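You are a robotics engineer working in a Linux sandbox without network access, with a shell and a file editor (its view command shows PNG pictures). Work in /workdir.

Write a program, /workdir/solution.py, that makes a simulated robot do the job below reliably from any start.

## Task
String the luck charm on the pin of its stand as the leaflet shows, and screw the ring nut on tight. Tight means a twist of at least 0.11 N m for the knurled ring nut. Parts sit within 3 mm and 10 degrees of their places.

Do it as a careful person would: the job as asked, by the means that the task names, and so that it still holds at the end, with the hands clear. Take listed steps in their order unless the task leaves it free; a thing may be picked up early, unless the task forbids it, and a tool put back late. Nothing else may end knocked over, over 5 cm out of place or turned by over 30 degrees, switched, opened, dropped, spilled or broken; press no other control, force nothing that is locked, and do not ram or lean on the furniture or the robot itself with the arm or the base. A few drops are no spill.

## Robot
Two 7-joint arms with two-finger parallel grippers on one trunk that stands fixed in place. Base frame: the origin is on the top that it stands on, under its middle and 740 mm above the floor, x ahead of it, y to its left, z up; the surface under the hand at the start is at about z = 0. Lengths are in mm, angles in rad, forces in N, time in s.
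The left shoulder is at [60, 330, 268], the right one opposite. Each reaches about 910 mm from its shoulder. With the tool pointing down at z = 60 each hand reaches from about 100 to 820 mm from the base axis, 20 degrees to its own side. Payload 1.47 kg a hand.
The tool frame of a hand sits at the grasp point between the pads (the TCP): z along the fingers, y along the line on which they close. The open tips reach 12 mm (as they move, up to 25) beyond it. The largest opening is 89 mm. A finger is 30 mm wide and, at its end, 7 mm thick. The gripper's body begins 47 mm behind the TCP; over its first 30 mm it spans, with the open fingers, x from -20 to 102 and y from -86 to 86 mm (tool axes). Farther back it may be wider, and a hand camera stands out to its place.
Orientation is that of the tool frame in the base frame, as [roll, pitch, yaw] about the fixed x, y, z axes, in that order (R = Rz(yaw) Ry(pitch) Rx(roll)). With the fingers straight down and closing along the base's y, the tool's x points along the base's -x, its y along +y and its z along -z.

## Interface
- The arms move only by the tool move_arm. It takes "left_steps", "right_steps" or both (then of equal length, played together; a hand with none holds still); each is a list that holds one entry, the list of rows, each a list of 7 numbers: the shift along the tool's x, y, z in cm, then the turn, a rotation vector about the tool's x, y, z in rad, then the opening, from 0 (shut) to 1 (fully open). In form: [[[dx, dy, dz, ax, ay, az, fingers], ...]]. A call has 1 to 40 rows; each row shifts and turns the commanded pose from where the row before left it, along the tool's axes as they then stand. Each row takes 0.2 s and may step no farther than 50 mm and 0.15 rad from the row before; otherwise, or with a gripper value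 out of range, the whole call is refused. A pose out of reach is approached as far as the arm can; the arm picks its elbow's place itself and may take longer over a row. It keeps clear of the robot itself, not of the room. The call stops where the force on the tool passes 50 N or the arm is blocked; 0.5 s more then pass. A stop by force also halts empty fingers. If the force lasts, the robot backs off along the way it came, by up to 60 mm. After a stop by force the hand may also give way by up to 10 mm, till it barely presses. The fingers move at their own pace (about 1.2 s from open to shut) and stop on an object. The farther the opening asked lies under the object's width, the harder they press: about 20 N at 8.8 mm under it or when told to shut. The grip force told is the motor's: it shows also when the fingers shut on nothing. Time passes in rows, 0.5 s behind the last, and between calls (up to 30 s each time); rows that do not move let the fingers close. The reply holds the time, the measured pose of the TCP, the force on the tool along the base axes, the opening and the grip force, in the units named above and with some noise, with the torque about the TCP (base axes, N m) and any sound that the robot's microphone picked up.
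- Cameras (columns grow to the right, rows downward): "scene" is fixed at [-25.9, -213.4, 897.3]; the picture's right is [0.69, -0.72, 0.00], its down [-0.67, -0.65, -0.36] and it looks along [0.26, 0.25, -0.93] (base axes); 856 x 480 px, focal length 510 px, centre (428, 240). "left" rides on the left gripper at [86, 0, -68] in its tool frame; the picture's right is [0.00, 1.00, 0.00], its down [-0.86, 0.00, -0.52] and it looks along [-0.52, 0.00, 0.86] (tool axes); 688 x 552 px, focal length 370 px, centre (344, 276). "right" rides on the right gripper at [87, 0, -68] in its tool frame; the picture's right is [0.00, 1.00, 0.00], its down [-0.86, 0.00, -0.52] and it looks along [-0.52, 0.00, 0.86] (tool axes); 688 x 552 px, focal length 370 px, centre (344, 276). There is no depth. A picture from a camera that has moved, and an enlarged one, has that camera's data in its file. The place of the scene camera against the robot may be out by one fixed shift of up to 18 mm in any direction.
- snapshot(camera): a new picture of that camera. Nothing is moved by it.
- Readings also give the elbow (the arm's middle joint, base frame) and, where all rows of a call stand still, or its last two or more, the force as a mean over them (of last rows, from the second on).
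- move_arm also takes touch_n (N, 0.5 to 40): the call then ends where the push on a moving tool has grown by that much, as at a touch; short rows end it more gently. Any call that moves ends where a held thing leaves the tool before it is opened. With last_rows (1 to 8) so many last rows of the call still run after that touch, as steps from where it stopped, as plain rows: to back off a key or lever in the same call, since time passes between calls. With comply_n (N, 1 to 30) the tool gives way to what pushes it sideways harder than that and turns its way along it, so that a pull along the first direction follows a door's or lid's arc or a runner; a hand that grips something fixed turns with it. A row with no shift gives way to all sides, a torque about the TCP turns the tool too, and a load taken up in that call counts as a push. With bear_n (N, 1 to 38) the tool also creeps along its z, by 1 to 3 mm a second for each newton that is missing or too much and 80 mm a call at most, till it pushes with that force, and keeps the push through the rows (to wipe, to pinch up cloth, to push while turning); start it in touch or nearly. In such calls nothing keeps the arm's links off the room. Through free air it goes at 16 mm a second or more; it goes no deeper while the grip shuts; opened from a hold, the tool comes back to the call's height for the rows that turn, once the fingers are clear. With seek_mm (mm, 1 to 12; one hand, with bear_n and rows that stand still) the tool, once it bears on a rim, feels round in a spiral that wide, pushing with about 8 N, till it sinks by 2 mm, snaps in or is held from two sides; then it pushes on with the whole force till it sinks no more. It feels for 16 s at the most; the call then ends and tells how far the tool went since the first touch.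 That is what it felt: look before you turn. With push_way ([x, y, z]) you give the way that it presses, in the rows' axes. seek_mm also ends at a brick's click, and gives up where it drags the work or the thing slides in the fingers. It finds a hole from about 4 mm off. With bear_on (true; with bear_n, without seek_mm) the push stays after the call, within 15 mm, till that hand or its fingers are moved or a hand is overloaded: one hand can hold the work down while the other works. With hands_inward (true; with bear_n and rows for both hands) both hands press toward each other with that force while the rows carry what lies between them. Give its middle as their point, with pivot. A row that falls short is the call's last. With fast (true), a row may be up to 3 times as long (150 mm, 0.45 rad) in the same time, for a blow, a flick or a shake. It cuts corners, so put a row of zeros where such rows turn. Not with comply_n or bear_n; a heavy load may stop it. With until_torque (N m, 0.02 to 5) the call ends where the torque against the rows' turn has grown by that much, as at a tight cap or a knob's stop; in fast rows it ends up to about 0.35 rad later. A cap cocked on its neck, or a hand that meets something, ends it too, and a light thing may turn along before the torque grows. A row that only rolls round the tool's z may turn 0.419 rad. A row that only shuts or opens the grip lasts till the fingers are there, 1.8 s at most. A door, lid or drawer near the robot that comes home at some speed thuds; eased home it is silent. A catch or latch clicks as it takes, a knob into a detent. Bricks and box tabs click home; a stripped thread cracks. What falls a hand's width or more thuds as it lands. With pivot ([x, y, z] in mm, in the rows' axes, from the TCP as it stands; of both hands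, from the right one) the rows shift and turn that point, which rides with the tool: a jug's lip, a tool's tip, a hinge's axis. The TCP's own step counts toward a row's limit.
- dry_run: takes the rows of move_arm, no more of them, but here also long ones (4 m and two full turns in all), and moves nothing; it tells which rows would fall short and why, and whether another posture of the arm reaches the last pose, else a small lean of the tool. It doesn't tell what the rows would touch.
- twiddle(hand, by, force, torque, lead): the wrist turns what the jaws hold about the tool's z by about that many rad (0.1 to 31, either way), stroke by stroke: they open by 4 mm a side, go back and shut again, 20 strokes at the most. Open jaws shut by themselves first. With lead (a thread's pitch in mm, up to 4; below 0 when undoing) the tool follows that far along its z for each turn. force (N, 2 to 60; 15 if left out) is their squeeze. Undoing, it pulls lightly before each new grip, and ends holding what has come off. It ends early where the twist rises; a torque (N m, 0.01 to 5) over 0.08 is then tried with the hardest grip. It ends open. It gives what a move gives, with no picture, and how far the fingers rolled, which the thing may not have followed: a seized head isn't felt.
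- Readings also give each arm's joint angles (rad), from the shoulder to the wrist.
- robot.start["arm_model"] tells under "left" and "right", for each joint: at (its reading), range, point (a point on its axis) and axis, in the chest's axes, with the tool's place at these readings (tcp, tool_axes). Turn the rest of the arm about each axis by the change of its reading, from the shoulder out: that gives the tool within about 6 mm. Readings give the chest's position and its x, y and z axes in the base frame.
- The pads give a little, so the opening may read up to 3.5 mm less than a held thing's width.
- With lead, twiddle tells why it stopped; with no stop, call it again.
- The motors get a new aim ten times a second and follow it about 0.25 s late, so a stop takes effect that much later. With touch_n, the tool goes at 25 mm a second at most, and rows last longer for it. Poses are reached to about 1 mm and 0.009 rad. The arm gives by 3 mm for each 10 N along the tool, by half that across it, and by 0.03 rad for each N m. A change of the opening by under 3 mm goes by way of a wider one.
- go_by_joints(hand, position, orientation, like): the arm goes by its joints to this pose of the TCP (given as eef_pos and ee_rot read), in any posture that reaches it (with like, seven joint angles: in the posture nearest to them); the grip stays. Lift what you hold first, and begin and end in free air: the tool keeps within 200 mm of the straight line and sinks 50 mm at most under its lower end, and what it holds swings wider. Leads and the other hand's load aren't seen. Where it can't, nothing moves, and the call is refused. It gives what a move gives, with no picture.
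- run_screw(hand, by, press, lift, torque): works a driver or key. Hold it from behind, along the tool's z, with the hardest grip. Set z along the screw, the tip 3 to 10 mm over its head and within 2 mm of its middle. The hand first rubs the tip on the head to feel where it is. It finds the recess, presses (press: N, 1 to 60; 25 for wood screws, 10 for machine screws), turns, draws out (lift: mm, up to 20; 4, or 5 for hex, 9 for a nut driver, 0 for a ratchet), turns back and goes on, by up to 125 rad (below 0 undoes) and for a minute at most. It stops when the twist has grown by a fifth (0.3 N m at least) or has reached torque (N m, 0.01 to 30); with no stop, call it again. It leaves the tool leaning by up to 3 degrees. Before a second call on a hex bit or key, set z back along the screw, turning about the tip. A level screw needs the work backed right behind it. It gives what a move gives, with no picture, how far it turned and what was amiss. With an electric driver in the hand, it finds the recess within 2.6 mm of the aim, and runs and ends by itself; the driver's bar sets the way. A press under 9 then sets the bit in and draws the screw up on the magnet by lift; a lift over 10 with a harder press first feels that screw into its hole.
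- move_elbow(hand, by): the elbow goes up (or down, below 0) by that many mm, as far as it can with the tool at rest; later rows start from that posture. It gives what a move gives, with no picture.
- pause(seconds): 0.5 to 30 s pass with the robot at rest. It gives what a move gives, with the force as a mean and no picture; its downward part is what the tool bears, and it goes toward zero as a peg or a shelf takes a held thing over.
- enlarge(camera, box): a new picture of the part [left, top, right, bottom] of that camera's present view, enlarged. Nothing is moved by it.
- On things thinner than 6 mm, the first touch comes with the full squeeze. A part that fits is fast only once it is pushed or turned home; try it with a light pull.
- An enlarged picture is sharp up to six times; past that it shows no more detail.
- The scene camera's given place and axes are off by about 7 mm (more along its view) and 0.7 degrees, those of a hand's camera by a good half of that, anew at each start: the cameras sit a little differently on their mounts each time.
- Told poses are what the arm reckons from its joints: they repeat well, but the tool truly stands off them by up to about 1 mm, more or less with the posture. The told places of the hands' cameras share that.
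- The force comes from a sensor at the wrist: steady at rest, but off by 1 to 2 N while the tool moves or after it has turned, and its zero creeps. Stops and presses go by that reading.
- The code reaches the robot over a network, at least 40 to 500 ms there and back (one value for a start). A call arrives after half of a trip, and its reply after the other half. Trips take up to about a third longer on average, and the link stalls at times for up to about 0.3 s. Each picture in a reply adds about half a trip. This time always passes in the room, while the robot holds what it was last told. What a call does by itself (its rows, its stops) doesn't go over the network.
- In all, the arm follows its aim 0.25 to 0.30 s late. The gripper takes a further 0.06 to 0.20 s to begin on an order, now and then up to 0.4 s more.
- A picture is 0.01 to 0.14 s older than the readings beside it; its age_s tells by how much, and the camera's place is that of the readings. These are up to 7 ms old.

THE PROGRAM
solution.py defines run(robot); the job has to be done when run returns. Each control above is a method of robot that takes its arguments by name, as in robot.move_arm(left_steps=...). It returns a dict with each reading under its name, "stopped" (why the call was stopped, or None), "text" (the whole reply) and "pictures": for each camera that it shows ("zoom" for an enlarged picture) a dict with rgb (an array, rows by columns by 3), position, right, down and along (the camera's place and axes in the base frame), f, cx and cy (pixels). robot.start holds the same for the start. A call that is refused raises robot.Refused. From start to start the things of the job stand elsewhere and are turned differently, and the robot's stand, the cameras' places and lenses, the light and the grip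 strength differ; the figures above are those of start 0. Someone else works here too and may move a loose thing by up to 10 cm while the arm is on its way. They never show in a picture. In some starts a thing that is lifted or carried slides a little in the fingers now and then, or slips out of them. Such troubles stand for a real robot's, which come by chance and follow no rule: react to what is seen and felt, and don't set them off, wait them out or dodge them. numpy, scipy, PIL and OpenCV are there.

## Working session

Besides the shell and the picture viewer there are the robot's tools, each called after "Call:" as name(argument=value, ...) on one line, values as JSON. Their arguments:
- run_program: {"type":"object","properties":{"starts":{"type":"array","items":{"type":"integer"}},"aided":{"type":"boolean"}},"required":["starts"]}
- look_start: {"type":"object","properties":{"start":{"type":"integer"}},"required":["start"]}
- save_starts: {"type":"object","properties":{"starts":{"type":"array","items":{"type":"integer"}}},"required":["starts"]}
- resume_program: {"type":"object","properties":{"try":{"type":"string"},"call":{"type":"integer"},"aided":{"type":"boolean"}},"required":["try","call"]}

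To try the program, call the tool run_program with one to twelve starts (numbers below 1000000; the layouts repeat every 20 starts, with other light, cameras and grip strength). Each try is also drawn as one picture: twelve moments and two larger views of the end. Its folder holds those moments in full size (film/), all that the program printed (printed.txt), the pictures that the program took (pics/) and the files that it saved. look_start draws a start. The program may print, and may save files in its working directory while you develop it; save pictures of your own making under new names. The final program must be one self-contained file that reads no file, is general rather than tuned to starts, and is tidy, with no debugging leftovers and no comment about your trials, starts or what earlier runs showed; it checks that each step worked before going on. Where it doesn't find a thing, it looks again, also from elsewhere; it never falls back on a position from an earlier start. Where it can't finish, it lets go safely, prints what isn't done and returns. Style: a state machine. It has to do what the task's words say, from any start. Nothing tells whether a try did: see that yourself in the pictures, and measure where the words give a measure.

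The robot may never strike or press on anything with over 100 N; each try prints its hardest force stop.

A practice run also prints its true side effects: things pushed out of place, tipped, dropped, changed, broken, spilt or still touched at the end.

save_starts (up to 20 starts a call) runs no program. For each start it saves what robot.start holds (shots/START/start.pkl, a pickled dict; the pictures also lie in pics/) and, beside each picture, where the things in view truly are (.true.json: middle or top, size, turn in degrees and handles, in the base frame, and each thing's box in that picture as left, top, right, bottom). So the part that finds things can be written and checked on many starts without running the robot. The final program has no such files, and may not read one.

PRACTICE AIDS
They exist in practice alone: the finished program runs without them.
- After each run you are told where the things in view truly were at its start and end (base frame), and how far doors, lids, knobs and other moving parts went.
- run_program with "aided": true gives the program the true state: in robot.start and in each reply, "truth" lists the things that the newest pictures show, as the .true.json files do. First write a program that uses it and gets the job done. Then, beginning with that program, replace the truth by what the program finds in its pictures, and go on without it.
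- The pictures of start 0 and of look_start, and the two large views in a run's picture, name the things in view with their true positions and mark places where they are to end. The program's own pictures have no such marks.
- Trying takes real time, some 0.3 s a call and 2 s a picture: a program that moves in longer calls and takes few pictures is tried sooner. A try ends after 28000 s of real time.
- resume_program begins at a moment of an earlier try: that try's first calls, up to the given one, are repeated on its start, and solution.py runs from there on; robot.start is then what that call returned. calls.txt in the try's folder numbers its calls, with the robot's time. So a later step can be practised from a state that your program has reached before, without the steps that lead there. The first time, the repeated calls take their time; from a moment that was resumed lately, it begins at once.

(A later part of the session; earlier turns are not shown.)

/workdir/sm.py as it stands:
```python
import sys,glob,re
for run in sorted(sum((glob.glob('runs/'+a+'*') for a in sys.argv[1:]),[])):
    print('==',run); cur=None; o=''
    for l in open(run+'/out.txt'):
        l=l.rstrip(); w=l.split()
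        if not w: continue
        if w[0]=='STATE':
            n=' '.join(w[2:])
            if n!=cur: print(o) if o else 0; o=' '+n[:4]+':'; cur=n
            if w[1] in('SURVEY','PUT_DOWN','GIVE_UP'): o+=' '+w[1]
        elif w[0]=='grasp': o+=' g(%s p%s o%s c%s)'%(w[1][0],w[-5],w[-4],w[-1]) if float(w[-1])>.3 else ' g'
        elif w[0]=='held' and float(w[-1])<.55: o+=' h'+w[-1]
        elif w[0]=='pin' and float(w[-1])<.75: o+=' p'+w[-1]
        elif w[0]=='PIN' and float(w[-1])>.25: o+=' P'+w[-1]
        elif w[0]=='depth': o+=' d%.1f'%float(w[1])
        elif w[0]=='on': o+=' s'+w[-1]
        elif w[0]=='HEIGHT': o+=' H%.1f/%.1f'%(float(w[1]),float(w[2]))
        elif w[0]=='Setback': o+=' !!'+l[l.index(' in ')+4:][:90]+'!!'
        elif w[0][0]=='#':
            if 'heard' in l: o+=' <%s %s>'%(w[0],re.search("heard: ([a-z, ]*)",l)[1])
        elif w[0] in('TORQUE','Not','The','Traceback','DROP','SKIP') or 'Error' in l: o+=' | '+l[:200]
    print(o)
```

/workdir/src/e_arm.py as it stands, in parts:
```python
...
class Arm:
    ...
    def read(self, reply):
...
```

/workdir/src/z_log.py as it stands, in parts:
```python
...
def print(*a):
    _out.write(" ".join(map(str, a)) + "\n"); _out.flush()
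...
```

```bash
cd /workdir; python3 sm.py 026 | grep -E "==|!!|PUT|Not|Error| [pP][0-9]| h0.[0-3]"; grep -c leant runs/026*/out.txt | grep -v :0;  grep -c "The luck charm is strung" runs/026*/out.txt | grep -v :1
```

```text
== runs/026_start100
 rose: SURVEY g !!APPROACH: it is not where it was!! SURVEY g d7.0 s0.66 H0.6/0.2
== runs/026_start102
 jade: g P0.31 d7.0 s0.71 H0.6/0.1
 ring: g P0.35 d7.2 s0.72 H2.9/0.0 s0.84 H-0.6/0.4 | The luck charm is strung, and the ring nut is tight.
== runs/026_start103
 lacq: g !!APPROACH: it is not where it was!! SURVEY g d7.3 s0.47 H-0.0/0.1
== runs/026_start106
 ring: g(G p0.0 o-7 c0.67) g(G p0.0 o-7 c1.2) d6.4 s0.84 H4.1/0.0 s0.84 H-0.5/0.2 | The luck charm is strung, and the ring nut is tight.
== runs/026_start108
== runs/026_start112
 ring: g !!APPROACH: it is not where it was!! SURVEY g d6.3 s0.84 H3.9/0.0 s0.88 H-0.1/0.1 | The luck charm is strung, and the ring nut is tight.
== runs/026_start114
 rose: SURVEY g(G p0.2 o-4 c0.67) d7.9 s0.53 H-1.1/0.2
== runs/026_start130
 rose: SURVEY g(G p-0.5 o-4 c5.13) h0.25 !!PICK: it is not to be seen between the fingers!! PUT_DOWN g h0.51 d6.9 s0.57 H0.9/0.4
 bras: g P0.44 d6.9 s0.8 H0.7/0.4
 jade: g P0.4 d7.1 s0.66 H-0.3/0.1
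 jade: g P0.44 d7.2 s0.7 H1.0/0.2
 bras: g(G p0.3 o-4 c0.75) P0.44 d5.7 s0.77 H-1.6/0.1
 ring: g(G p0.5 o-10 c2.31) g(G p0.4 o-10 c2.69) P0.32 d5.4 s0.74 H3.4/0.2 s0.79 H0.1/0.7 | The luck charm is strung, and the ring nut is tight.
```

```bash
cd /workdir && python3 - <<'EOF'
import glob,re,numpy as np
A=[]
for f in sorted(glob.glob('runs/0[12]*/out.txt')):
    if f<'runs/011': continue
    T=open(f).read()
    m=[(float(x[1]),float(x[0].split()[2])) for x in re.findall(r'^PIN \[(.*?)\] (\S+)$',T,re.M)]
    if not m: continue
    m=np.array(m); A+=list(m)
    if m[:,0].max()>.3: print(f[5:-8],m[:,0],m[:,1].round(1))
A=np.array(A); print(len(A),np.percentile(A[:,0],[50,90,95,99]),np.percentile(A[:,1],[0,1,5,50,95,99,100]))
for key,pat in (('held',r'^held .* (\S+)$'),('pin',r'^pin .* (\S+)$'),('on pin',r'^on pin .* (\S+)$'),('Hmiss',r'^HEIGHT \S+ (\S+)$'),('H',r'^HEIGHT (\S+) '),('depth',r'^depth (\S+)'),('stand',r'^stand (\S+) \['),('board',r'^board (\S+) \['),('leaf',r'^leaflet (\S+) \[')):
    v=[float(x) for f in glob.glob('runs/01[89]*/out.txt')+glob.glob('runs/02*/out.txt') for x in re.findall(pat,open(f).read(),re.M)]
    print(key,len(v),np.sort(v)[:8],np.percentile(v,[5,50,95]),np.sort(v)[-5:])
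EOF
grep -n "^30[0-9]\|^31[0-9]" runs/025_start130/calls.txt | tr '\n' ';'; head -20 src/x_nut.py
```

```text
011_start27 [0.09 0.16 0.09 0.02 0.2  0.09 0.03 0.35] [212.1 211.5 212.5 213.3 212.2 212.6 213.1 212.2]
011_start30 [0.1  0.2  0.04 0.06 0.24 0.35 0.   0.05] [211.  213.  212.6 211.2 213.  213.  211.  212.8]
012_start21 [4.13 0.09] [208.  212.8]
018_start48 [4.09 0.03 0.18 0.11 0.01 0.1  0.1  0.   0.13 0.07 0.04] [208.  213.  212.8 213.3 212.6 212.6 211.3 212.9 213.1 212.8 213. ]
025_start147 [0.13 0.   0.07 0.08 3.9  0.06 0.03 0.18 0.02] [212.6 212.8 213.1 210.9 207.5 212.7 212.5 210.9 212.9]
026_start102 [0.1  0.15 0.31 0.02 0.2  0.16 0.2  0.35] [212.8 211.2 211.1 213.  211.3 211.  212.7 211.8]
026_start130 [0.03 0.44 0.4  0.01 0.44 0.44 0.1  0.32] [212.5 215.4 215.5 212.2 215.3 214.9 212.  214.9]
323 [0.07  0.19  0.269 0.44 ] [207.54   210.4456 211.02   212.11   214.139  214.919  215.47  ]
held 609 [0.22 0.25 0.36 0.37 0.41 0.42 0.42 0.44] [0.55 0.79 0.9 ] [0.93 0.93 0.93 0.94 0.94]
pin 460 [0.7  0.78 0.79 0.79 0.8  0.8  0.8  0.81] [0.83 0.93 0.96] [0.97 0.97 0.97 0.97 0.97]
on pin 255 [0.33 0.35 0.35 0.36 0.37 0.38 0.39 0.39] [0.42 0.74 0.87] [0.88 0.88 0.88 0.89 0.91]
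Hmiss 255 [0.   0.   0.   0.01 0.01 0.01 0.01 0.01] [0.01  0.13  0.363] [0.41 0.42 0.43 0.47 0.67]
H 255 [-2.45 -2.42 -2.05 -2.04 -1.91 -1.78 -1.67 -1.63] [-1.402 -0.09   3.786] [3.98 3.99 4.11 4.49 4.51]
depth 252 [1.2  1.24 1.33 1.34 1.41 1.57 1.72 1.89] [2.3295 6.915  7.8745] [8.03 8.07 8.16 8.27 8.48]
stand 219 [0.59 0.61 0.66 0.66 0.66 0.67 0.67 0.67] [0.699 0.78  0.83 ] [0.84 0.84 0.84 0.85 0.85]
board 438 [0.7  0.7  0.7  0.71 0.71 0.71 0.72 0.72] [0.73 0.85 0.91] [0.92 0.93 0.93 0.93 0.93]
leaf 219 [0.48 0.48 0.48 0.49 0.49 0.49 0.49 0.49] [0.499 0.63  0.74 ] [0.77 0.77 0.78 0.78 0.79]
300:300 463.6 s move_arm;301:301 463.7 s enlarge;302:302 464.4 s dry_run;303:303 465.4 s move_arm;304:304 467.7 s move_arm;305:305 469.9 s move_arm;306:306 470.0 s enlarge;307:307 471.3 s move_arm;308:308 473.6 s move_arm;309:309 473.6 s enlarge;310:310 475.2 s move_arm;311:311 475.2 s dry_run;312:312 480.7 s move_arm;313:313 481.7 s move_arm;314:314 486.0 s move_arm;315:315 487.1 s move_arm;316:316 488.3 s move_arm;317:317 489.4 s move_arm;318:318 490.2 s move_arm;319:319 492.8 s pause;
def selfmap(robot):
    job = Job(robot); R, Lf = job.arms
    Lf.travel(Lf.pose_at([250, 560, TRAVEL_Z], 0.7, 0.3))
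    out = []
    for name, base, ang in (('own', (60, -330), 0.0), ('other', (60, 330), -0.9), ('mast', (0, 0), 0.0), ('mast', (0, 0), -0.7)):
        d = np.array([np.cos(ang), np.sin(ang), 0]); b = np.array([*base, 0.0])
        for rel in np.radians(np.arange(0, 360, 45) + 10):
            try: R.travel(Pose(b + 330 * d, tool_axes(ang + rel)))
            except Exception as e: print('skip', name, rel, e); continue
            for z, pitches in ((30, (-0.9, -0.6, -0.3, 0, 0.3, 0.6, 0.9)), (160, (0,)), (260, (0,))):
                for pitch in pitches:
                    if pitch * np.cos(rel) > 0.1: pitch_ok = True
                    axes = tool_axes(ang + rel, pitch)
                    if axes[:, 2] @ d > 0.1: continue
                    rows = R.rows(Pose(b + 330 * d + z * UP, axes), 50.0); n = len(rows)
                    rows += [[*(-d @ axes * 2.0), 0, 0, 0, 0.4]] * 14
                    rows = [r[:6] + [0.4] for r in np.array(rows).tolist()]
                    t = robot._r.dry_run(right_steps=[rows])['text']
                    print('SELF', name, ang, round(np.degrees(rel)), z, pitch, n, t[t.find('('):])
```

```bash
cd /workdir && ls && wc -l src/*.py && cat mk.sh mkfinal.sh && grep -n "miss" src/g_job.py
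```

```text
__pycache__
ba0.py
col.py
dist.py
ed.py
explib.py
geo.py
leaf.py
lg.py
lib.py
mk.sh
mkd2.py
mkdata.py
mkfinal.sh
mont.py
out.txt
p.sh
pics
pm.py
prof.py
runs
sd.py
shots
show.py
sm.py
solution.py
src
start0
t_b.py
t_b2.py
t_bask.py
t_cal.py
t_cal2.py
t_cmd.py
t_false.py
t_h.py
t_h2.py
t_h3.py
t_ik.py
t_j.py
t_k2.py
t_k3.py
t_l.py
t_l2.py
t_l3.py
t_loose.py
t_m3.py
t_map.py
t_mast.py
t_mast2.py
t_mc.py
t_nut.py
t_nut2.py
t_on.py
t_opt.py
t_opt2.py
t_p2.py
t_pin.py
t_plan.py
t_prof.py
t_route.py
t_sc.py
t_scale.py
t_stand.py
t_wall.py
t_wall2.py
t_x.py
tr.py
v
  107 src/a_base.py
  191 src/b_camera.py
  193 src/c_shape.py
  237 src/d_scene.py
  269 src/e_arm.py
  164 src/f_grasp.py
  482 src/g_job.py
   30 src/x_cap.py
   20 src/x_data.py
   45 src/x_drop.py
   28 src/x_flat.py
   69 src/x_nut.py
   37 src/x_torque.py
   42 src/z_log.py
 1914 total
#!/bin/bash
cd /workdir
cat src/[a-h]_*.py > lib.py; echo "
def DEBUG(*a): print(*[round(float(x),2) if isinstance(x,(float,np.floating)) else x for x in a])" >> lib.py
cat lib.py $1 src/z_log.py > solution.py
#!/bin/bash
cd /workdir
cat src/[a-h]_*.py | grep -v -e DEBUG -e 'robot\.tag' > solution.py
python3 -m py_compile solution.py; awk 'length>120{print FILENAME": "FNR": "length}' solution.py
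python3 -m pyflakes solution.py 2>/dev/null; wc -l solution.py
105:        """Both hands look over the table, and from more places if a part is missing or hard to get."""
205:                    point, miss = meeting_point([origin, view.pose.place], [other, target])
206:                    DEBUG("PIN", point, miss)
207:                    if miss < 0.5 and abs(point[2] - PIN_Z) < 6.0:
474:            point, miss = meeting_point([view.pose.place, self.pin], [target, self.pin + UP])
475:            DEBUG("HEIGHT", min(point[2], target[2]) - self.shape.foot + self.seat - self.pin[2], miss)
476:            if miss < 1.5:
```

```bash
cd /workdir && cat src/g_job.py
```

```text
# ---------------------------------------------------------------------------------------- the job

# Where a hand takes its survey pictures: x, y toward its own side, roll of the last joint, pitch.
SURVEY_STATIONS = ((300, 330, 0.7, 0.3), (300, 130, 0.7, 0.0), (280, 30, 1.0, 0.5),
                   (320, 120, 2.4, 0.5), (350, 230, 3.6, 0.4), (300, 330, 4.9, 0.5))
MORE_STATIONS = ((380, 330, 5.7, 0.1), (380, 330, 4.2, 0.2), (380, 300, 2.6, 0.3),
                 (380, 40, 2.6, 0.5), (200, 110, 2.8, 0.5), (190, 120, 1.0, 0.5))
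# Where the hole is tried, about the measured tip of the pin: along the tool's x and y.
PROBES = ((0, 0), (-0.9, 0), (0.9, 0), (0, 0.9), (0, -0.9), (-2.0, 0), (2.0, 0))
TILTS = [Pose(np.zeros(3), turn(0.14 * way)) for way in circle(1.0, count=4)]
SLIDES = [Pose(by * UP, np.eye(3)) for by in (-1.3, 1.3)]
NOTHING_HELD = Pose(50.0 * UP, FINGERS_DOWN)    # stands in for a part when the empty hand goes to the pin
THREAD_LENGTH = 10.0    # how far the nut goes down over the tip of the pin
THREAD_PITCH = 0.7
# The twist (N m) for each bout of turning: safely above the 0.11 asked for, and less where a weak grip slips.
TWISTS = (0.155, 0.155, 0.155, 0.14, 0.125)
PATIENCE = 12           # how many setbacks one part may meet with
MOST_LEAN = 0.62        # between a hole and the fingers, at the pin
PICTURE_FAULTS = (ValueError, IndexError, cv2.error)    # what a useless picture may raise in the fitting


class State(Enum):
    SURVEY = auto()
    APPROACH = auto()
    PICK = auto()
    DRAW_OUT = auto()
    FIND_PIN = auto()
    THREAD = auto()
    INSPECT = auto()
    TIGHTEN = auto()
    RECOVER = auto()
    PUT_DOWN = auto()
    GIVE_UP = auto()
    WITHDRAW = auto()
    DONE = auto()


class Job:
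    """The state machine: each state is a method that returns the next state or raises Trouble."""

    def __init__(self, robot):
        self.robot = robot
        self.arms = [Arm(robot, "right"), Arm(robot, "left")]
        self.arm = self.arms[0]     # the arm at work
        self.fetchers = self.arms   # the arms that can take a part to the pin
        self.scene = None
        self.bare_pegs = []
        self.finished = 0           # how many parts are known to be in their places
        self.setbacks = 0           # of the present part
        self.grasp = None
        self.failed_grasps = []
        self.held = NOTHING_HELD    # the pose of the part in the tool frame
        self.offered = False        # whether the part has been over the pin, and so may be on it
        self.pin = None             # the tip of the pin, as the arm at work has measured it
        self.yaw = 0.0              # of the hand at the pin
        self.bouts = 0              # of turning, since the nut was put on

    def run(self):
        state = State.SURVEY
        while state is not State.DONE:
            DEBUG("STATE", state.name, self.shape.name)
            self.robot.tag = state.name + " " + self.shape.name
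            try:
                state = getattr(self, state.name.lower())()
            except (Trouble, self.robot.Refused, *PICTURE_FAULTS) as trouble:
                print(f"Setback with the {self.shape.name} in {state.name}: {trouble}")
                state = {State.GIVE_UP: State.WITHDRAW, State.WITHDRAW: State.DONE}.get(state, State.RECOVER)
            if state in (State.RECOVER, State.PUT_DOWN):
                self.setbacks += 1
                state = state if self.setbacks <= PATIENCE else State.GIVE_UP
        if self.wanted:
            print("Not done: " + ", ".join(shape.name for shape in self.wanted) + ". The ring nut is not tight.")
        else:
            print("The luck charm is strung, and the ring nut is tight.")

    @property
    def wanted(self):
        return LEAFLET_ORDER[self.finished:]

    @property
    def shape(self):
        """The kind of part whose turn it is."""
        return self.wanted[0] if self.wanted else NUT

    @property
    def seat(self):
        """How far under the tip of the pin the foot of that part belongs."""
        if self.shape is NUT:
            return THREAD_LENGTH
        return PIN_Z - COLLAR_Z - sum(shape.foot + shape.top for shape in LEAFLET_ORDER[:self.finished])

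    @property
    def holding(self):
        return self.held is not NOTHING_HELD and -6.5 < self.arm.width - self.grasp.span < 4.0

    @property
    def held_poorly(self):
        """Whether the part slants too much for the pin, or the pads have it only by their very ends."""
        return self.holding and (angle_between(self.held.axis, -UP) > MOST_LEAN or self.grasp.depth < 1.0)

    # States

    def survey(self):
        """Both hands look over the table, and from more places if a part is missing or hard to get."""
        views = []
        for stations in (SURVEY_STATIONS, MORE_STATIONS):
            for arm in self.arms:
                views += self.look_around(arm, stations)
            try:
                for arm in self.arms:
                    arm.camera.calibrate([view for view in views if view.camera is arm.camera])
                self.scene = Scene(views, self.wanted + (AMBER, ONYX), self.bare_pegs)
            except Trouble:
                if stations is MORE_STATIONS:
                    raise
                continue
            for arm in self.arms:
                arm.linkage.scene = self.scene
            if self.holding:
                return State.FIND_PIN
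            if len(self.scene.parts_of(self.shape)) == self.wanted.count(self.shape):
                self.offered = False
                if self.setbacks < 3:
                    break
        return State.FIND_PIN if self.offered else State.APPROACH

    def approach(self):
        """The open hand goes to just above the next part and measures it, until its grasp suits what it sees."""
        parts = self.scene.parts_of(self.shape)
        if not parts:
            raise Trouble("it is nowhere to be seen")
        part = min(parts, key=lambda part: self.scene.stand.gap(part.pose.place))
        around = surroundings(part, self.scene, self.arms)
        for tolerance in (0.3, 0.6, 1.2):
            self.grasp = grasp = self.go_over(part)
            expected = grasp.awkwardness() + grasp.crowding(around)
            DEBUG("grasp", type(grasp).__name__[0] + grasp.arm.name, part.pose.place, yaw_of(grasp.axes), np.arcsin(grasp.axes[2, 0]), grasp.offset, grasp.floor, grasp.depth, expected)
            self.arm.move(grasp.tool.shifted((PIN_Z + 35.0 - grasp.tool.place[2]) * UP))
            for height in (160.0, 50.0):
                self.arm.creep(grasp.tool.shifted(height * UP))
                self.measure_loose(part)
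            suits = grasp.awkwardness() + grasp.crowding(around) < expected + tolerance
            if suits and not isinstance(grasp, Glance) and self.arm.can_go(grasp.tool):
                return State.DRAW_OUT if isinstance(grasp, Touch) else State.PICK
        raise Trouble("no grasp suits it")

    def pick(self):
        """The fingers go down round the part, shut and lift it."""
        arm, part, tool = self.arm, self.grasp.part, self.grasp.tool
        arm.move(tool.shifted(44.0 * UP))
        arm.creep(tool.shifted(7.0 * UP))
        arm.feel(tool.shifted(-5.0 * UP) if self.grasp.depth < 3.0 else tool, 4.0, 1.2)
        if self.grasp.depth < 1.0 and part.shape is COIN:
            arm.play(arm.still() * 8, bear_n=12.0)      # else the pads hardly reach down to its rim
        arm.look_closely(part.pose.place, part.shape.width / 2 + 14.0)  # DEBUG
        arm.grip(self.grasp.span - SQUEEZE)
        if not -4.5 < arm.width - self.grasp.span < 1.8 + 7.0 * min(self.grasp.askew, 0.3):
            raise Trouble(f"the fingers have shut to {arm.width:.0f} mm")
        self.held = arm.tool.inverse() @ part.pose
        if self.held.axis[2] > 0.0 and part.shape is not NUT:
            self.held = self.held @ Pose(np.zeros(3), FINGERS_DOWN)
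        DEBUG("expected", self.held.place, self.held.axis)
        self.scene.parts.remove(part)
        if abs(part.pose.place[2] - part.shape.foot - PEG_Z) < 0.5:
            self.bare_pegs.append(Column(at_height(part.pose.place, PEG_Z + 4.0), 7.0))
        arm.move(arm.tool.shifted(25.0 * UP), step=4.0)
        if not self.grasp.by_ends:
            self.measure_held()
        return State.FIND_PIN

    def draw_out(self):
        """The shut fingertips press on a part that lies too tightly to be taken, and draw it into the open."""
        arm, part, tool = self.arm, self.grasp.part, self.grasp.tool
        way = plan_haul(self.grasp, self.scene, self.fetchers)
        DEBUG("HAUL", part.pose.place, way)
        arm.creep(tool.shifted(10.0 * UP))
        arm.feel(tool.shifted(-8.0 * UP), 4.0, 1.2)
        arm.move(arm.tool.shifted(-3.0 * UP), step=1.0)
        arm.play(arm.rows(arm.tool.shifted(way), 4.0), touch_n=15.0)
        arm.move(arm.tool.shifted(20.0 * UP), step=5.0)
        raise Trouble("it had to be drawn into the open first")

    def find_pin(self):
        """The hand goes to the stand and takes pictures of the pin, until two from different sides agree."""
        if self.held_poorly:
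            return State.PUT_DOWN
        arm = self.work_with(self.arm)
        self.pin = at_height(self.scene.stand.pose.place, PIN_Z if self.pin is None else self.pin[2])
        stations = next((stations for stations in self.plan_pin_stations() if arm.get_over(stations[0])), None)
        if stations is None:
            self.fetchers = [other for other in self.arms if other is not arm]
            raise Trouble(f"the {arm.name} hand has no room at the pin")
        self.fetchers = self.fetchers if arm in self.fetchers else self.arms
        capped = self.shape is NUT and not self.holding
        self.offered = True
        sightings = []
        for station in stations:
            arm.move(station)
            view, target = self.sight_part_on_pin() if capped else self.sight_tip()
            if target is None:
                continue
            for origin, other in sightings:
                if np.linalg.norm(origin - view.pose.place) > 50.0:
                    point, miss = meeting_point([origin, view.pose.place], [other, target])
                    DEBUG("PIN", point, miss)
                    if miss < 0.5 and abs(point[2] - PIN_Z) < 6.0:
                        self.pin = at_height(point, self.pin[2]) if capped else point
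                        return State.THREAD if self.holding else State.INSPECT
            sightings.append((view.pose.place, target))
        raise Trouble("the pin is not where it was")

    def thread(self):
        """The hole feels for the pin; then the part goes down it and is let go."""
        arm, shape = self.arm, self.shape
        self.bouts = 0
        arm.move(self.over_pin(22.0))
        for probe in PROBES:
            self.measure_held()
            aside = tool_axes(self.yaw) @ [*probe, 0.0]
            for height in (10.0, 3.0):
                arm.move(self.over_pin(height).shifted(aside), step=4.0)
            arm.feel(self.over_pin(-7.0).shifted(aside), 4.5, 0.6)
            depth = self.over_pin(0.0).place[2] - arm.tool.place[2]
            DEBUG("depth", depth)
            if depth > 4.5:
                break
            arm.move(arm.tool.shifted(14.0 * UP), step=5.0)
        else:
            raise Trouble("it does not go on the pin")
        tips = arm.tool.apply([[side, 0.0, FINGER_END] for side in (-15.0, 15.0)])[:, 2].min() - self.pin[2]
        palm = (arm.tool.inverse().apply(self.pin)[2] + 42.0) / -arm.tool.axes[2, 2]
        way = min(self.seat - depth, self.seat + tips - 2.0, palm)
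        if way > 1.0 and shape is not NUT:
            arm.feel(arm.tool.shifted(-way * UP), 5.0, 2.5)
        self.let_go()
        return State.INSPECT

    def inspect(self):
        """A look at whether the part is on the pin and down in its place; if it hangs, it is pressed down."""
        arm = self.arm
        for _ in range(3):
            height = self.height_over_seat()
            if self.shape is NUT:
                return State.TIGHTEN
            if height < 4.5:
                self.finish_part()
                return State.APPROACH
            arm.opening = 11.0
            arm.move(self.upright_at_pin(40.0))
            arm.feel(self.upright_at_pin(max(-40.0, FINGER_END + 2 * self.shape.foot - self.seat)), 4.0, 2.5)
            arm.move(self.upright_at_pin(40.0))
            self.let_go()
        raise Trouble("it hangs on the pin above its place")

    def tighten(self):
        """The fingers turn the nut down its thread until the twist is high enough."""
        arm = self.arm
        arm.move(self.upright_at_pin(60.0))
        for twist in TWISTS[self.bouts:] or TWISTS[-1:]:
            self.bouts += 1
            arm.creep(self.upright_at_pin(18.0))
            stopped = arm.read(self.robot.twiddle(hand=arm.name, by=14.0, torque=twist, lead=THREAD_PITCH))
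            if stopped:
                break
        if "rose to the torque" not in (stopped or ""):
            raise Trouble(f"it has not come tight ({stopped or 'it turns freely'})")
        if self.height_over_seat() > 2.0:
            arm.creep(self.upright_at_pin(18.0))
            arm.read(self.robot.twiddle(hand=arm.name, by=-3.0, torque=2 * TWISTS[0]))
            raise Trouble("it has jammed above its seat")
        self.finish_part()
        return State.WITHDRAW

    def recover(self):
        """Things come to rest, and the hand backs away for a fresh look."""
        self.arm.read(self.robot.pause(seconds=2.0))
        again = self.grasp in self.failed_grasps
        if self.grasp is not None and not again:
            self.failed_grasps.append(self.grasp)
        if not self.holding:
            self.let_go()
        elif not (self.offered or again):
            return State.PUT_DOWN
        self.arm.rise()
        return State.PUT_DOWN if self.holding and again else State.SURVEY

    def put_down(self):
        """The part goes to a clear spot of the table, where it can be taken anew."""
        arm = self.work_with(self.arm)
        tool = next((tool for tool in self.plan_rests() if self.skim_to(tool) or arm.get_over(tool)), None)
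        if tool is None:
            raise Trouble("there is no place to put it down")
        arm.creep(tool.shifted(25.0 * UP))
        arm.feel(tool.shifted(-15.0 * UP), 4.0, 1.5)
        self.scene.parts.append(self.scene.resting(self.shape, arm.tool @ self.held))
        self.let_go()
        self.offered = False
        return State.APPROACH

    def give_up(self):
        if self.holding:
            self.put_down()
        self.let_go()
        return State.WITHDRAW

    def withdraw(self):
        self.park(self.work_with(self.arm))
        return State.DONE

    # Small steps

    def let_go(self):
        self.arm.grip(self.shape.width + SLACK)
        self.held = NOTHING_HELD

    def finish_part(self):
        self.finished += 1
        self.setbacks, self.grasp, self.failed_grasps, self.offered = 0, None, [], False

    def park(self, arm):
        y = max(arm.side * 540.0, self.scene.side_wall + 175.0) if self.scene else arm.linkage.shoulder[1]
        spot = arm.pose_at([300.0, y, TRAVEL_Z], 0.7)
        if np.linalg.norm(arm.tool.place - spot.place) > 10.0:
            arm.travel(spot)

    def work_with(self, arm):
        """Gets the other arm out of the way."""
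        self.park(next(other for other in self.arms if other is not arm))
        return arm

    def go_over(self, part):
        """A hand goes to above the best grasp that the robot's own body leaves free; returns that grasp."""
        self.arm.rise()
        for grasp in plan_grasps(part, self.scene, self.fetchers, self.failed_grasps):
            self.arm = arm = self.work_with(grasp.arm)
            if arm.opening != grasp.opening:
                arm.grip(grasp.opening)
            if arm.get_over(grasp.tool):
                return grasp
        raise Trouble("no hand can get at it")

    def skim_to(self, goal):
        """The hand goes low over the table to above the goal, if that way is free; tells whether it is there."""
        arm, hand, obstacles = self.arm, hand_points(self.shape.width + SLACK), self.scene.obstacles()
        for lift in (0.0, 35.0, 70.0):
            first, last = arm.tool.shifted(lift * UP), goal.shifted((25.0 + lift) * UP)
            if all(roominess(first.toward(last, share), hand, obstacles) > 0.7 for share in np.linspace(0.0, 1.0, 30)):
                arm.move(first, step=8.0)
                if arm.can_go(last, goal, above(goal)):
                    arm.move(last, step=8.0, touch_n=7.0)
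                    return True
                break
        return False

    # Planning

    def over_pin(self, height):
        """The pose of the tool at which the held part stands upright, so high over the tip of the pin."""
        axes = tool_axes(self.yaw) @ swing(self.held.axis, -UP)
        return Pose(self.pin + (height + self.shape.foot) * UP - axes @ self.held.place, axes)

    def upright_at_pin(self, height):
        return Pose(self.pin + height * UP, tool_axes(yaw_of(self.arm.tool.axes)))

    def plan_pin_stations(self):
        """Tries yaws at which the hand has room at the pin, in a new order after a setback.  Yields for each the
        poses beside the pin from which the camera sees its tip clear of what is strung."""
        arm, hand = self.arm, hand_points(50.0)
        liked = (np.clip(np.pi + arm.joints[6], 1.2, 5.1) + 1.7 * self.setbacks) % (2 * np.pi)
        rolls = sorted(np.arange(0.55, 5.8, 0.4), key=lambda roll: abs(roll - liked))
        for (first, last), roll in product(((1.0, -1.0), (1.6, 0.0), (-1.6, 0.0)), rolls):
            self.yaw = arm.linkage.bearing(self.pin) + arm.side * roll
            over = self.over_pin(22.0)
            across = (50.0 + 60.0 * max(0.0, over.axes[2, 0])) * over.axes[:, 1]
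            stations = [over.shifted(at_height((first + share * (last - first)) * across, lift))
                        for share, lift in ((0.0, 0.0), (1.0, 0.0), (0.85, 8.0), (0.15, 8.0))]
            if all(roominess(tool, hand, self.scene.barriers()) >= 1.0 and arm.can_reach(tool)
                   for tool in (self.over_pin(-min(70.0, self.seat)), *stations[:2])):
                yield stations

    def plan_rests(self):
        """Yields poses of the tool that stand the held part up where a good grasp awaits it, the nearest first."""
        arm, shape, hand = self.arm, self.shape, hand_points(self.shape.width + SLACK)
        pitch = righting_pitch(self.held.axis)
        z = -(np.concatenate([hand[0], self.held.apply(shape.solids[0])]) @ tool_axes(0.0, pitch)[2]).min()
        spots = sorted(self.scene.ledges() if shape is COIN else self.scene.clearings,
                       key=lambda spot: level_distance(spot, arm.tool.place))
        for spot, swivel in product(spots[:90:2], (0.0, 0.8, -0.8, 1.6, -1.6, 2.6, -2.6)):
            axes = tool_axes(yaw_of(arm.tool.axes) + swivel, pitch)
            tool = Pose(at_height(spot - axes @ self.held.place, z + self.scene.floor(spot, 20.0)), axes)
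            part = self.scene.resting(shape, tool @ self.held)
            dearest = 1.5 if part.pose.axis[2] > 0.5 else 3.2
            if (roominess(tool.shifted(5.0 * UP), hand, surroundings(part, self.scene, self.arms)) > 0.7
                    and arm.linkage.reaches(tool)
                    and any(plan_grasps(part, self.scene, self.fetchers, dearest=dearest, pitches=(-0.6, 0.0, 0.9)))):
                yield tool
        yield self.grasp.tool

    # Looking

    def look_around(self, arm, stations):
        views = []
        self.work_with(arm)
        for x, y, roll, pitch in stations:
            arm.travel(arm.pose_at([x, arm.side * y, TRAVEL_Z], roll, pitch))
            views.append(arm.look())
        return views

    def measure_loose(self, part):
        """Takes a close look at the part, and finds the pose that best suits this look and the last ones."""
        shape, poses = part.shape, []
        view = self.arm.look_closely(part.pose.place + 4.0 * UP, max(shape.width / 2, shape.top) + 24.0)
        part.views = (*part.views[-2:], view)
        families = [[Pose(part.pose.place, axes) for axes in resting_attitudes(shape, tilt)] for tilt in shape.tilts]
        for guesses in [*families, [part.pose], [self.scene.resting(shape, part.pose).pose]]:
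            give = 0.15 if guesses[0].axis[2] < 0.999 else 0.001
            match = best_fit(shape, guesses, view, 18.0, (3.0, 3.0, 3.0, give, give, 0.3))
            DEBUG("seen", match.pose.place, match.pose.axis, match.sure, match.weight())
            if match.sure > 0.25:
                poses.append(self.scene.settle(shape, match.pose, view))
        if not poses:
            raise Trouble("it is not where it was")
        part.pose = max(poses, key=lambda pose: self.scene.odds(part, pose) * sum(
            best_fit(shape, [pose], seen, 3.0, (2.0, 2.0, 2.0, 0.02, 0.02, 0.02)).weight() for seen in part.views))

    def measure_held(self):
        """Finds how the part sits in the fingers; where it has shifted much, by a wider search."""
        def merit(found):
            between_pads = abs(arm.tool.inverse().apply(found.pose.place)[1]) < 3.0
            return found.weight() if between_pads and found.sure > 0.28 else 0.0

        arm, shape = self.arm, self.shape
        if not self.holding:
            raise Trouble("it has slipped out of the fingers")
        guess, leeway = arm.tool @ self.held, (3.0, 3.0, 3.0, 0.05, 0.1, 0.3)
        view = arm.look_closely(guess.apply([[0, 0, -shape.foot], [0, 0, shape.top]]), shape.width / 2 + 7.0)
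        match = best_fit(shape, [guess], view, 7.0, leeway, arm.tool.axes, TILTS)
        if match.sure < (0.75 if shape in DISCS else 0.6):
            tilts = [turn(angle * arm.tool.axes[:, 1]) for angle in np.arange(-1.2, 1.3, 0.3)]
            depths = (0.0, -5.0, 5.0) if shape in DISCS else (0.0,)
            guesses = [Pose(guess.place + depth * view.pose.axis, tilt @ guess.axes @ spin)
                       for depth, tilt, spin in product(depths, tilts, resting_attitudes(shape, 0.0))]
            wider = best_fit(shape, guesses, view, 12.0, leeway, arm.tool.axes, TILTS)
            match = wider if merit(wider) > 1.1 * merit(match) else match
        DEBUG("held", (arm.tool.inverse() @ match.pose).place, (arm.tool.inverse() @ match.pose).axis, match.sure)
        if not merit(match):
            raise Trouble("it is not to be seen between the fingers")
        self.held = arm.tool.inverse() @ match.pose

    def sight_tip(self):
        """A picture of the pin, and a point on the ray to its tip or None."""
        view = self.arm.look_closely(self.pin - 4.0 * UP, 16.0)
        match = best_fit(PIN_TIP, [Pose(self.pin, np.eye(3))], view, 9.0,
                         (2.0, 2.0, 0.1, 0.003, 0.003, 0.003), view.pose.axes, SLIDES)
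        DEBUG("pin", match.pose.place, match.sure)
        return view, match.pose.place if match.sure > 0.6 else None

    def sight_part_on_pin(self):
        """A picture of the pin, and the place of the present part on it or None."""
        shape = self.shape
        places = [self.pin + (shape.foot - depth) * UP for depth in np.arange(self.seat, 0.0, -7.0)]
        view = self.arm.look_closely([places[0], self.pin + shape.top * UP], shape.width / 2 + 8.0)
        guesses = [Pose(place, axes) for place, axes in product(places, resting_attitudes(shape, 0.0))]
        match = best_fit(shape, guesses, view, 5.0, (2.0, 2.0, 3.0, 0.02, 0.02, 0.3))
        DEBUG("on pin", match.pose.place - places[0], match.pose.axis, match.sure)
        return view, match.pose.place if match.sure > (0.25 if shape.bore else 0.4) else None

    def height_over_seat(self):
        """The open hand rises and sees how far above its place on the pin the part is."""
        self.arm.move(Pose(at_height(self.arm.tool.place, self.pin[2] + 60.0), self.arm.tool.axes))
        view, target = self.sight_part_on_pin()
        if target is not None:
            point, miss = meeting_point([view.pose.place, self.pin], [target, self.pin + UP])
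            DEBUG("HEIGHT", min(point[2], target[2]) - self.shape.foot + self.seat - self.pin[2], miss)
            if miss < 1.5:
                return min(point[2], target[2]) - self.shape.foot + self.seat - self.pin[2]
        raise Trouble("it is not to be seen on the pin")


def run(robot):
    Job(robot).run()
```

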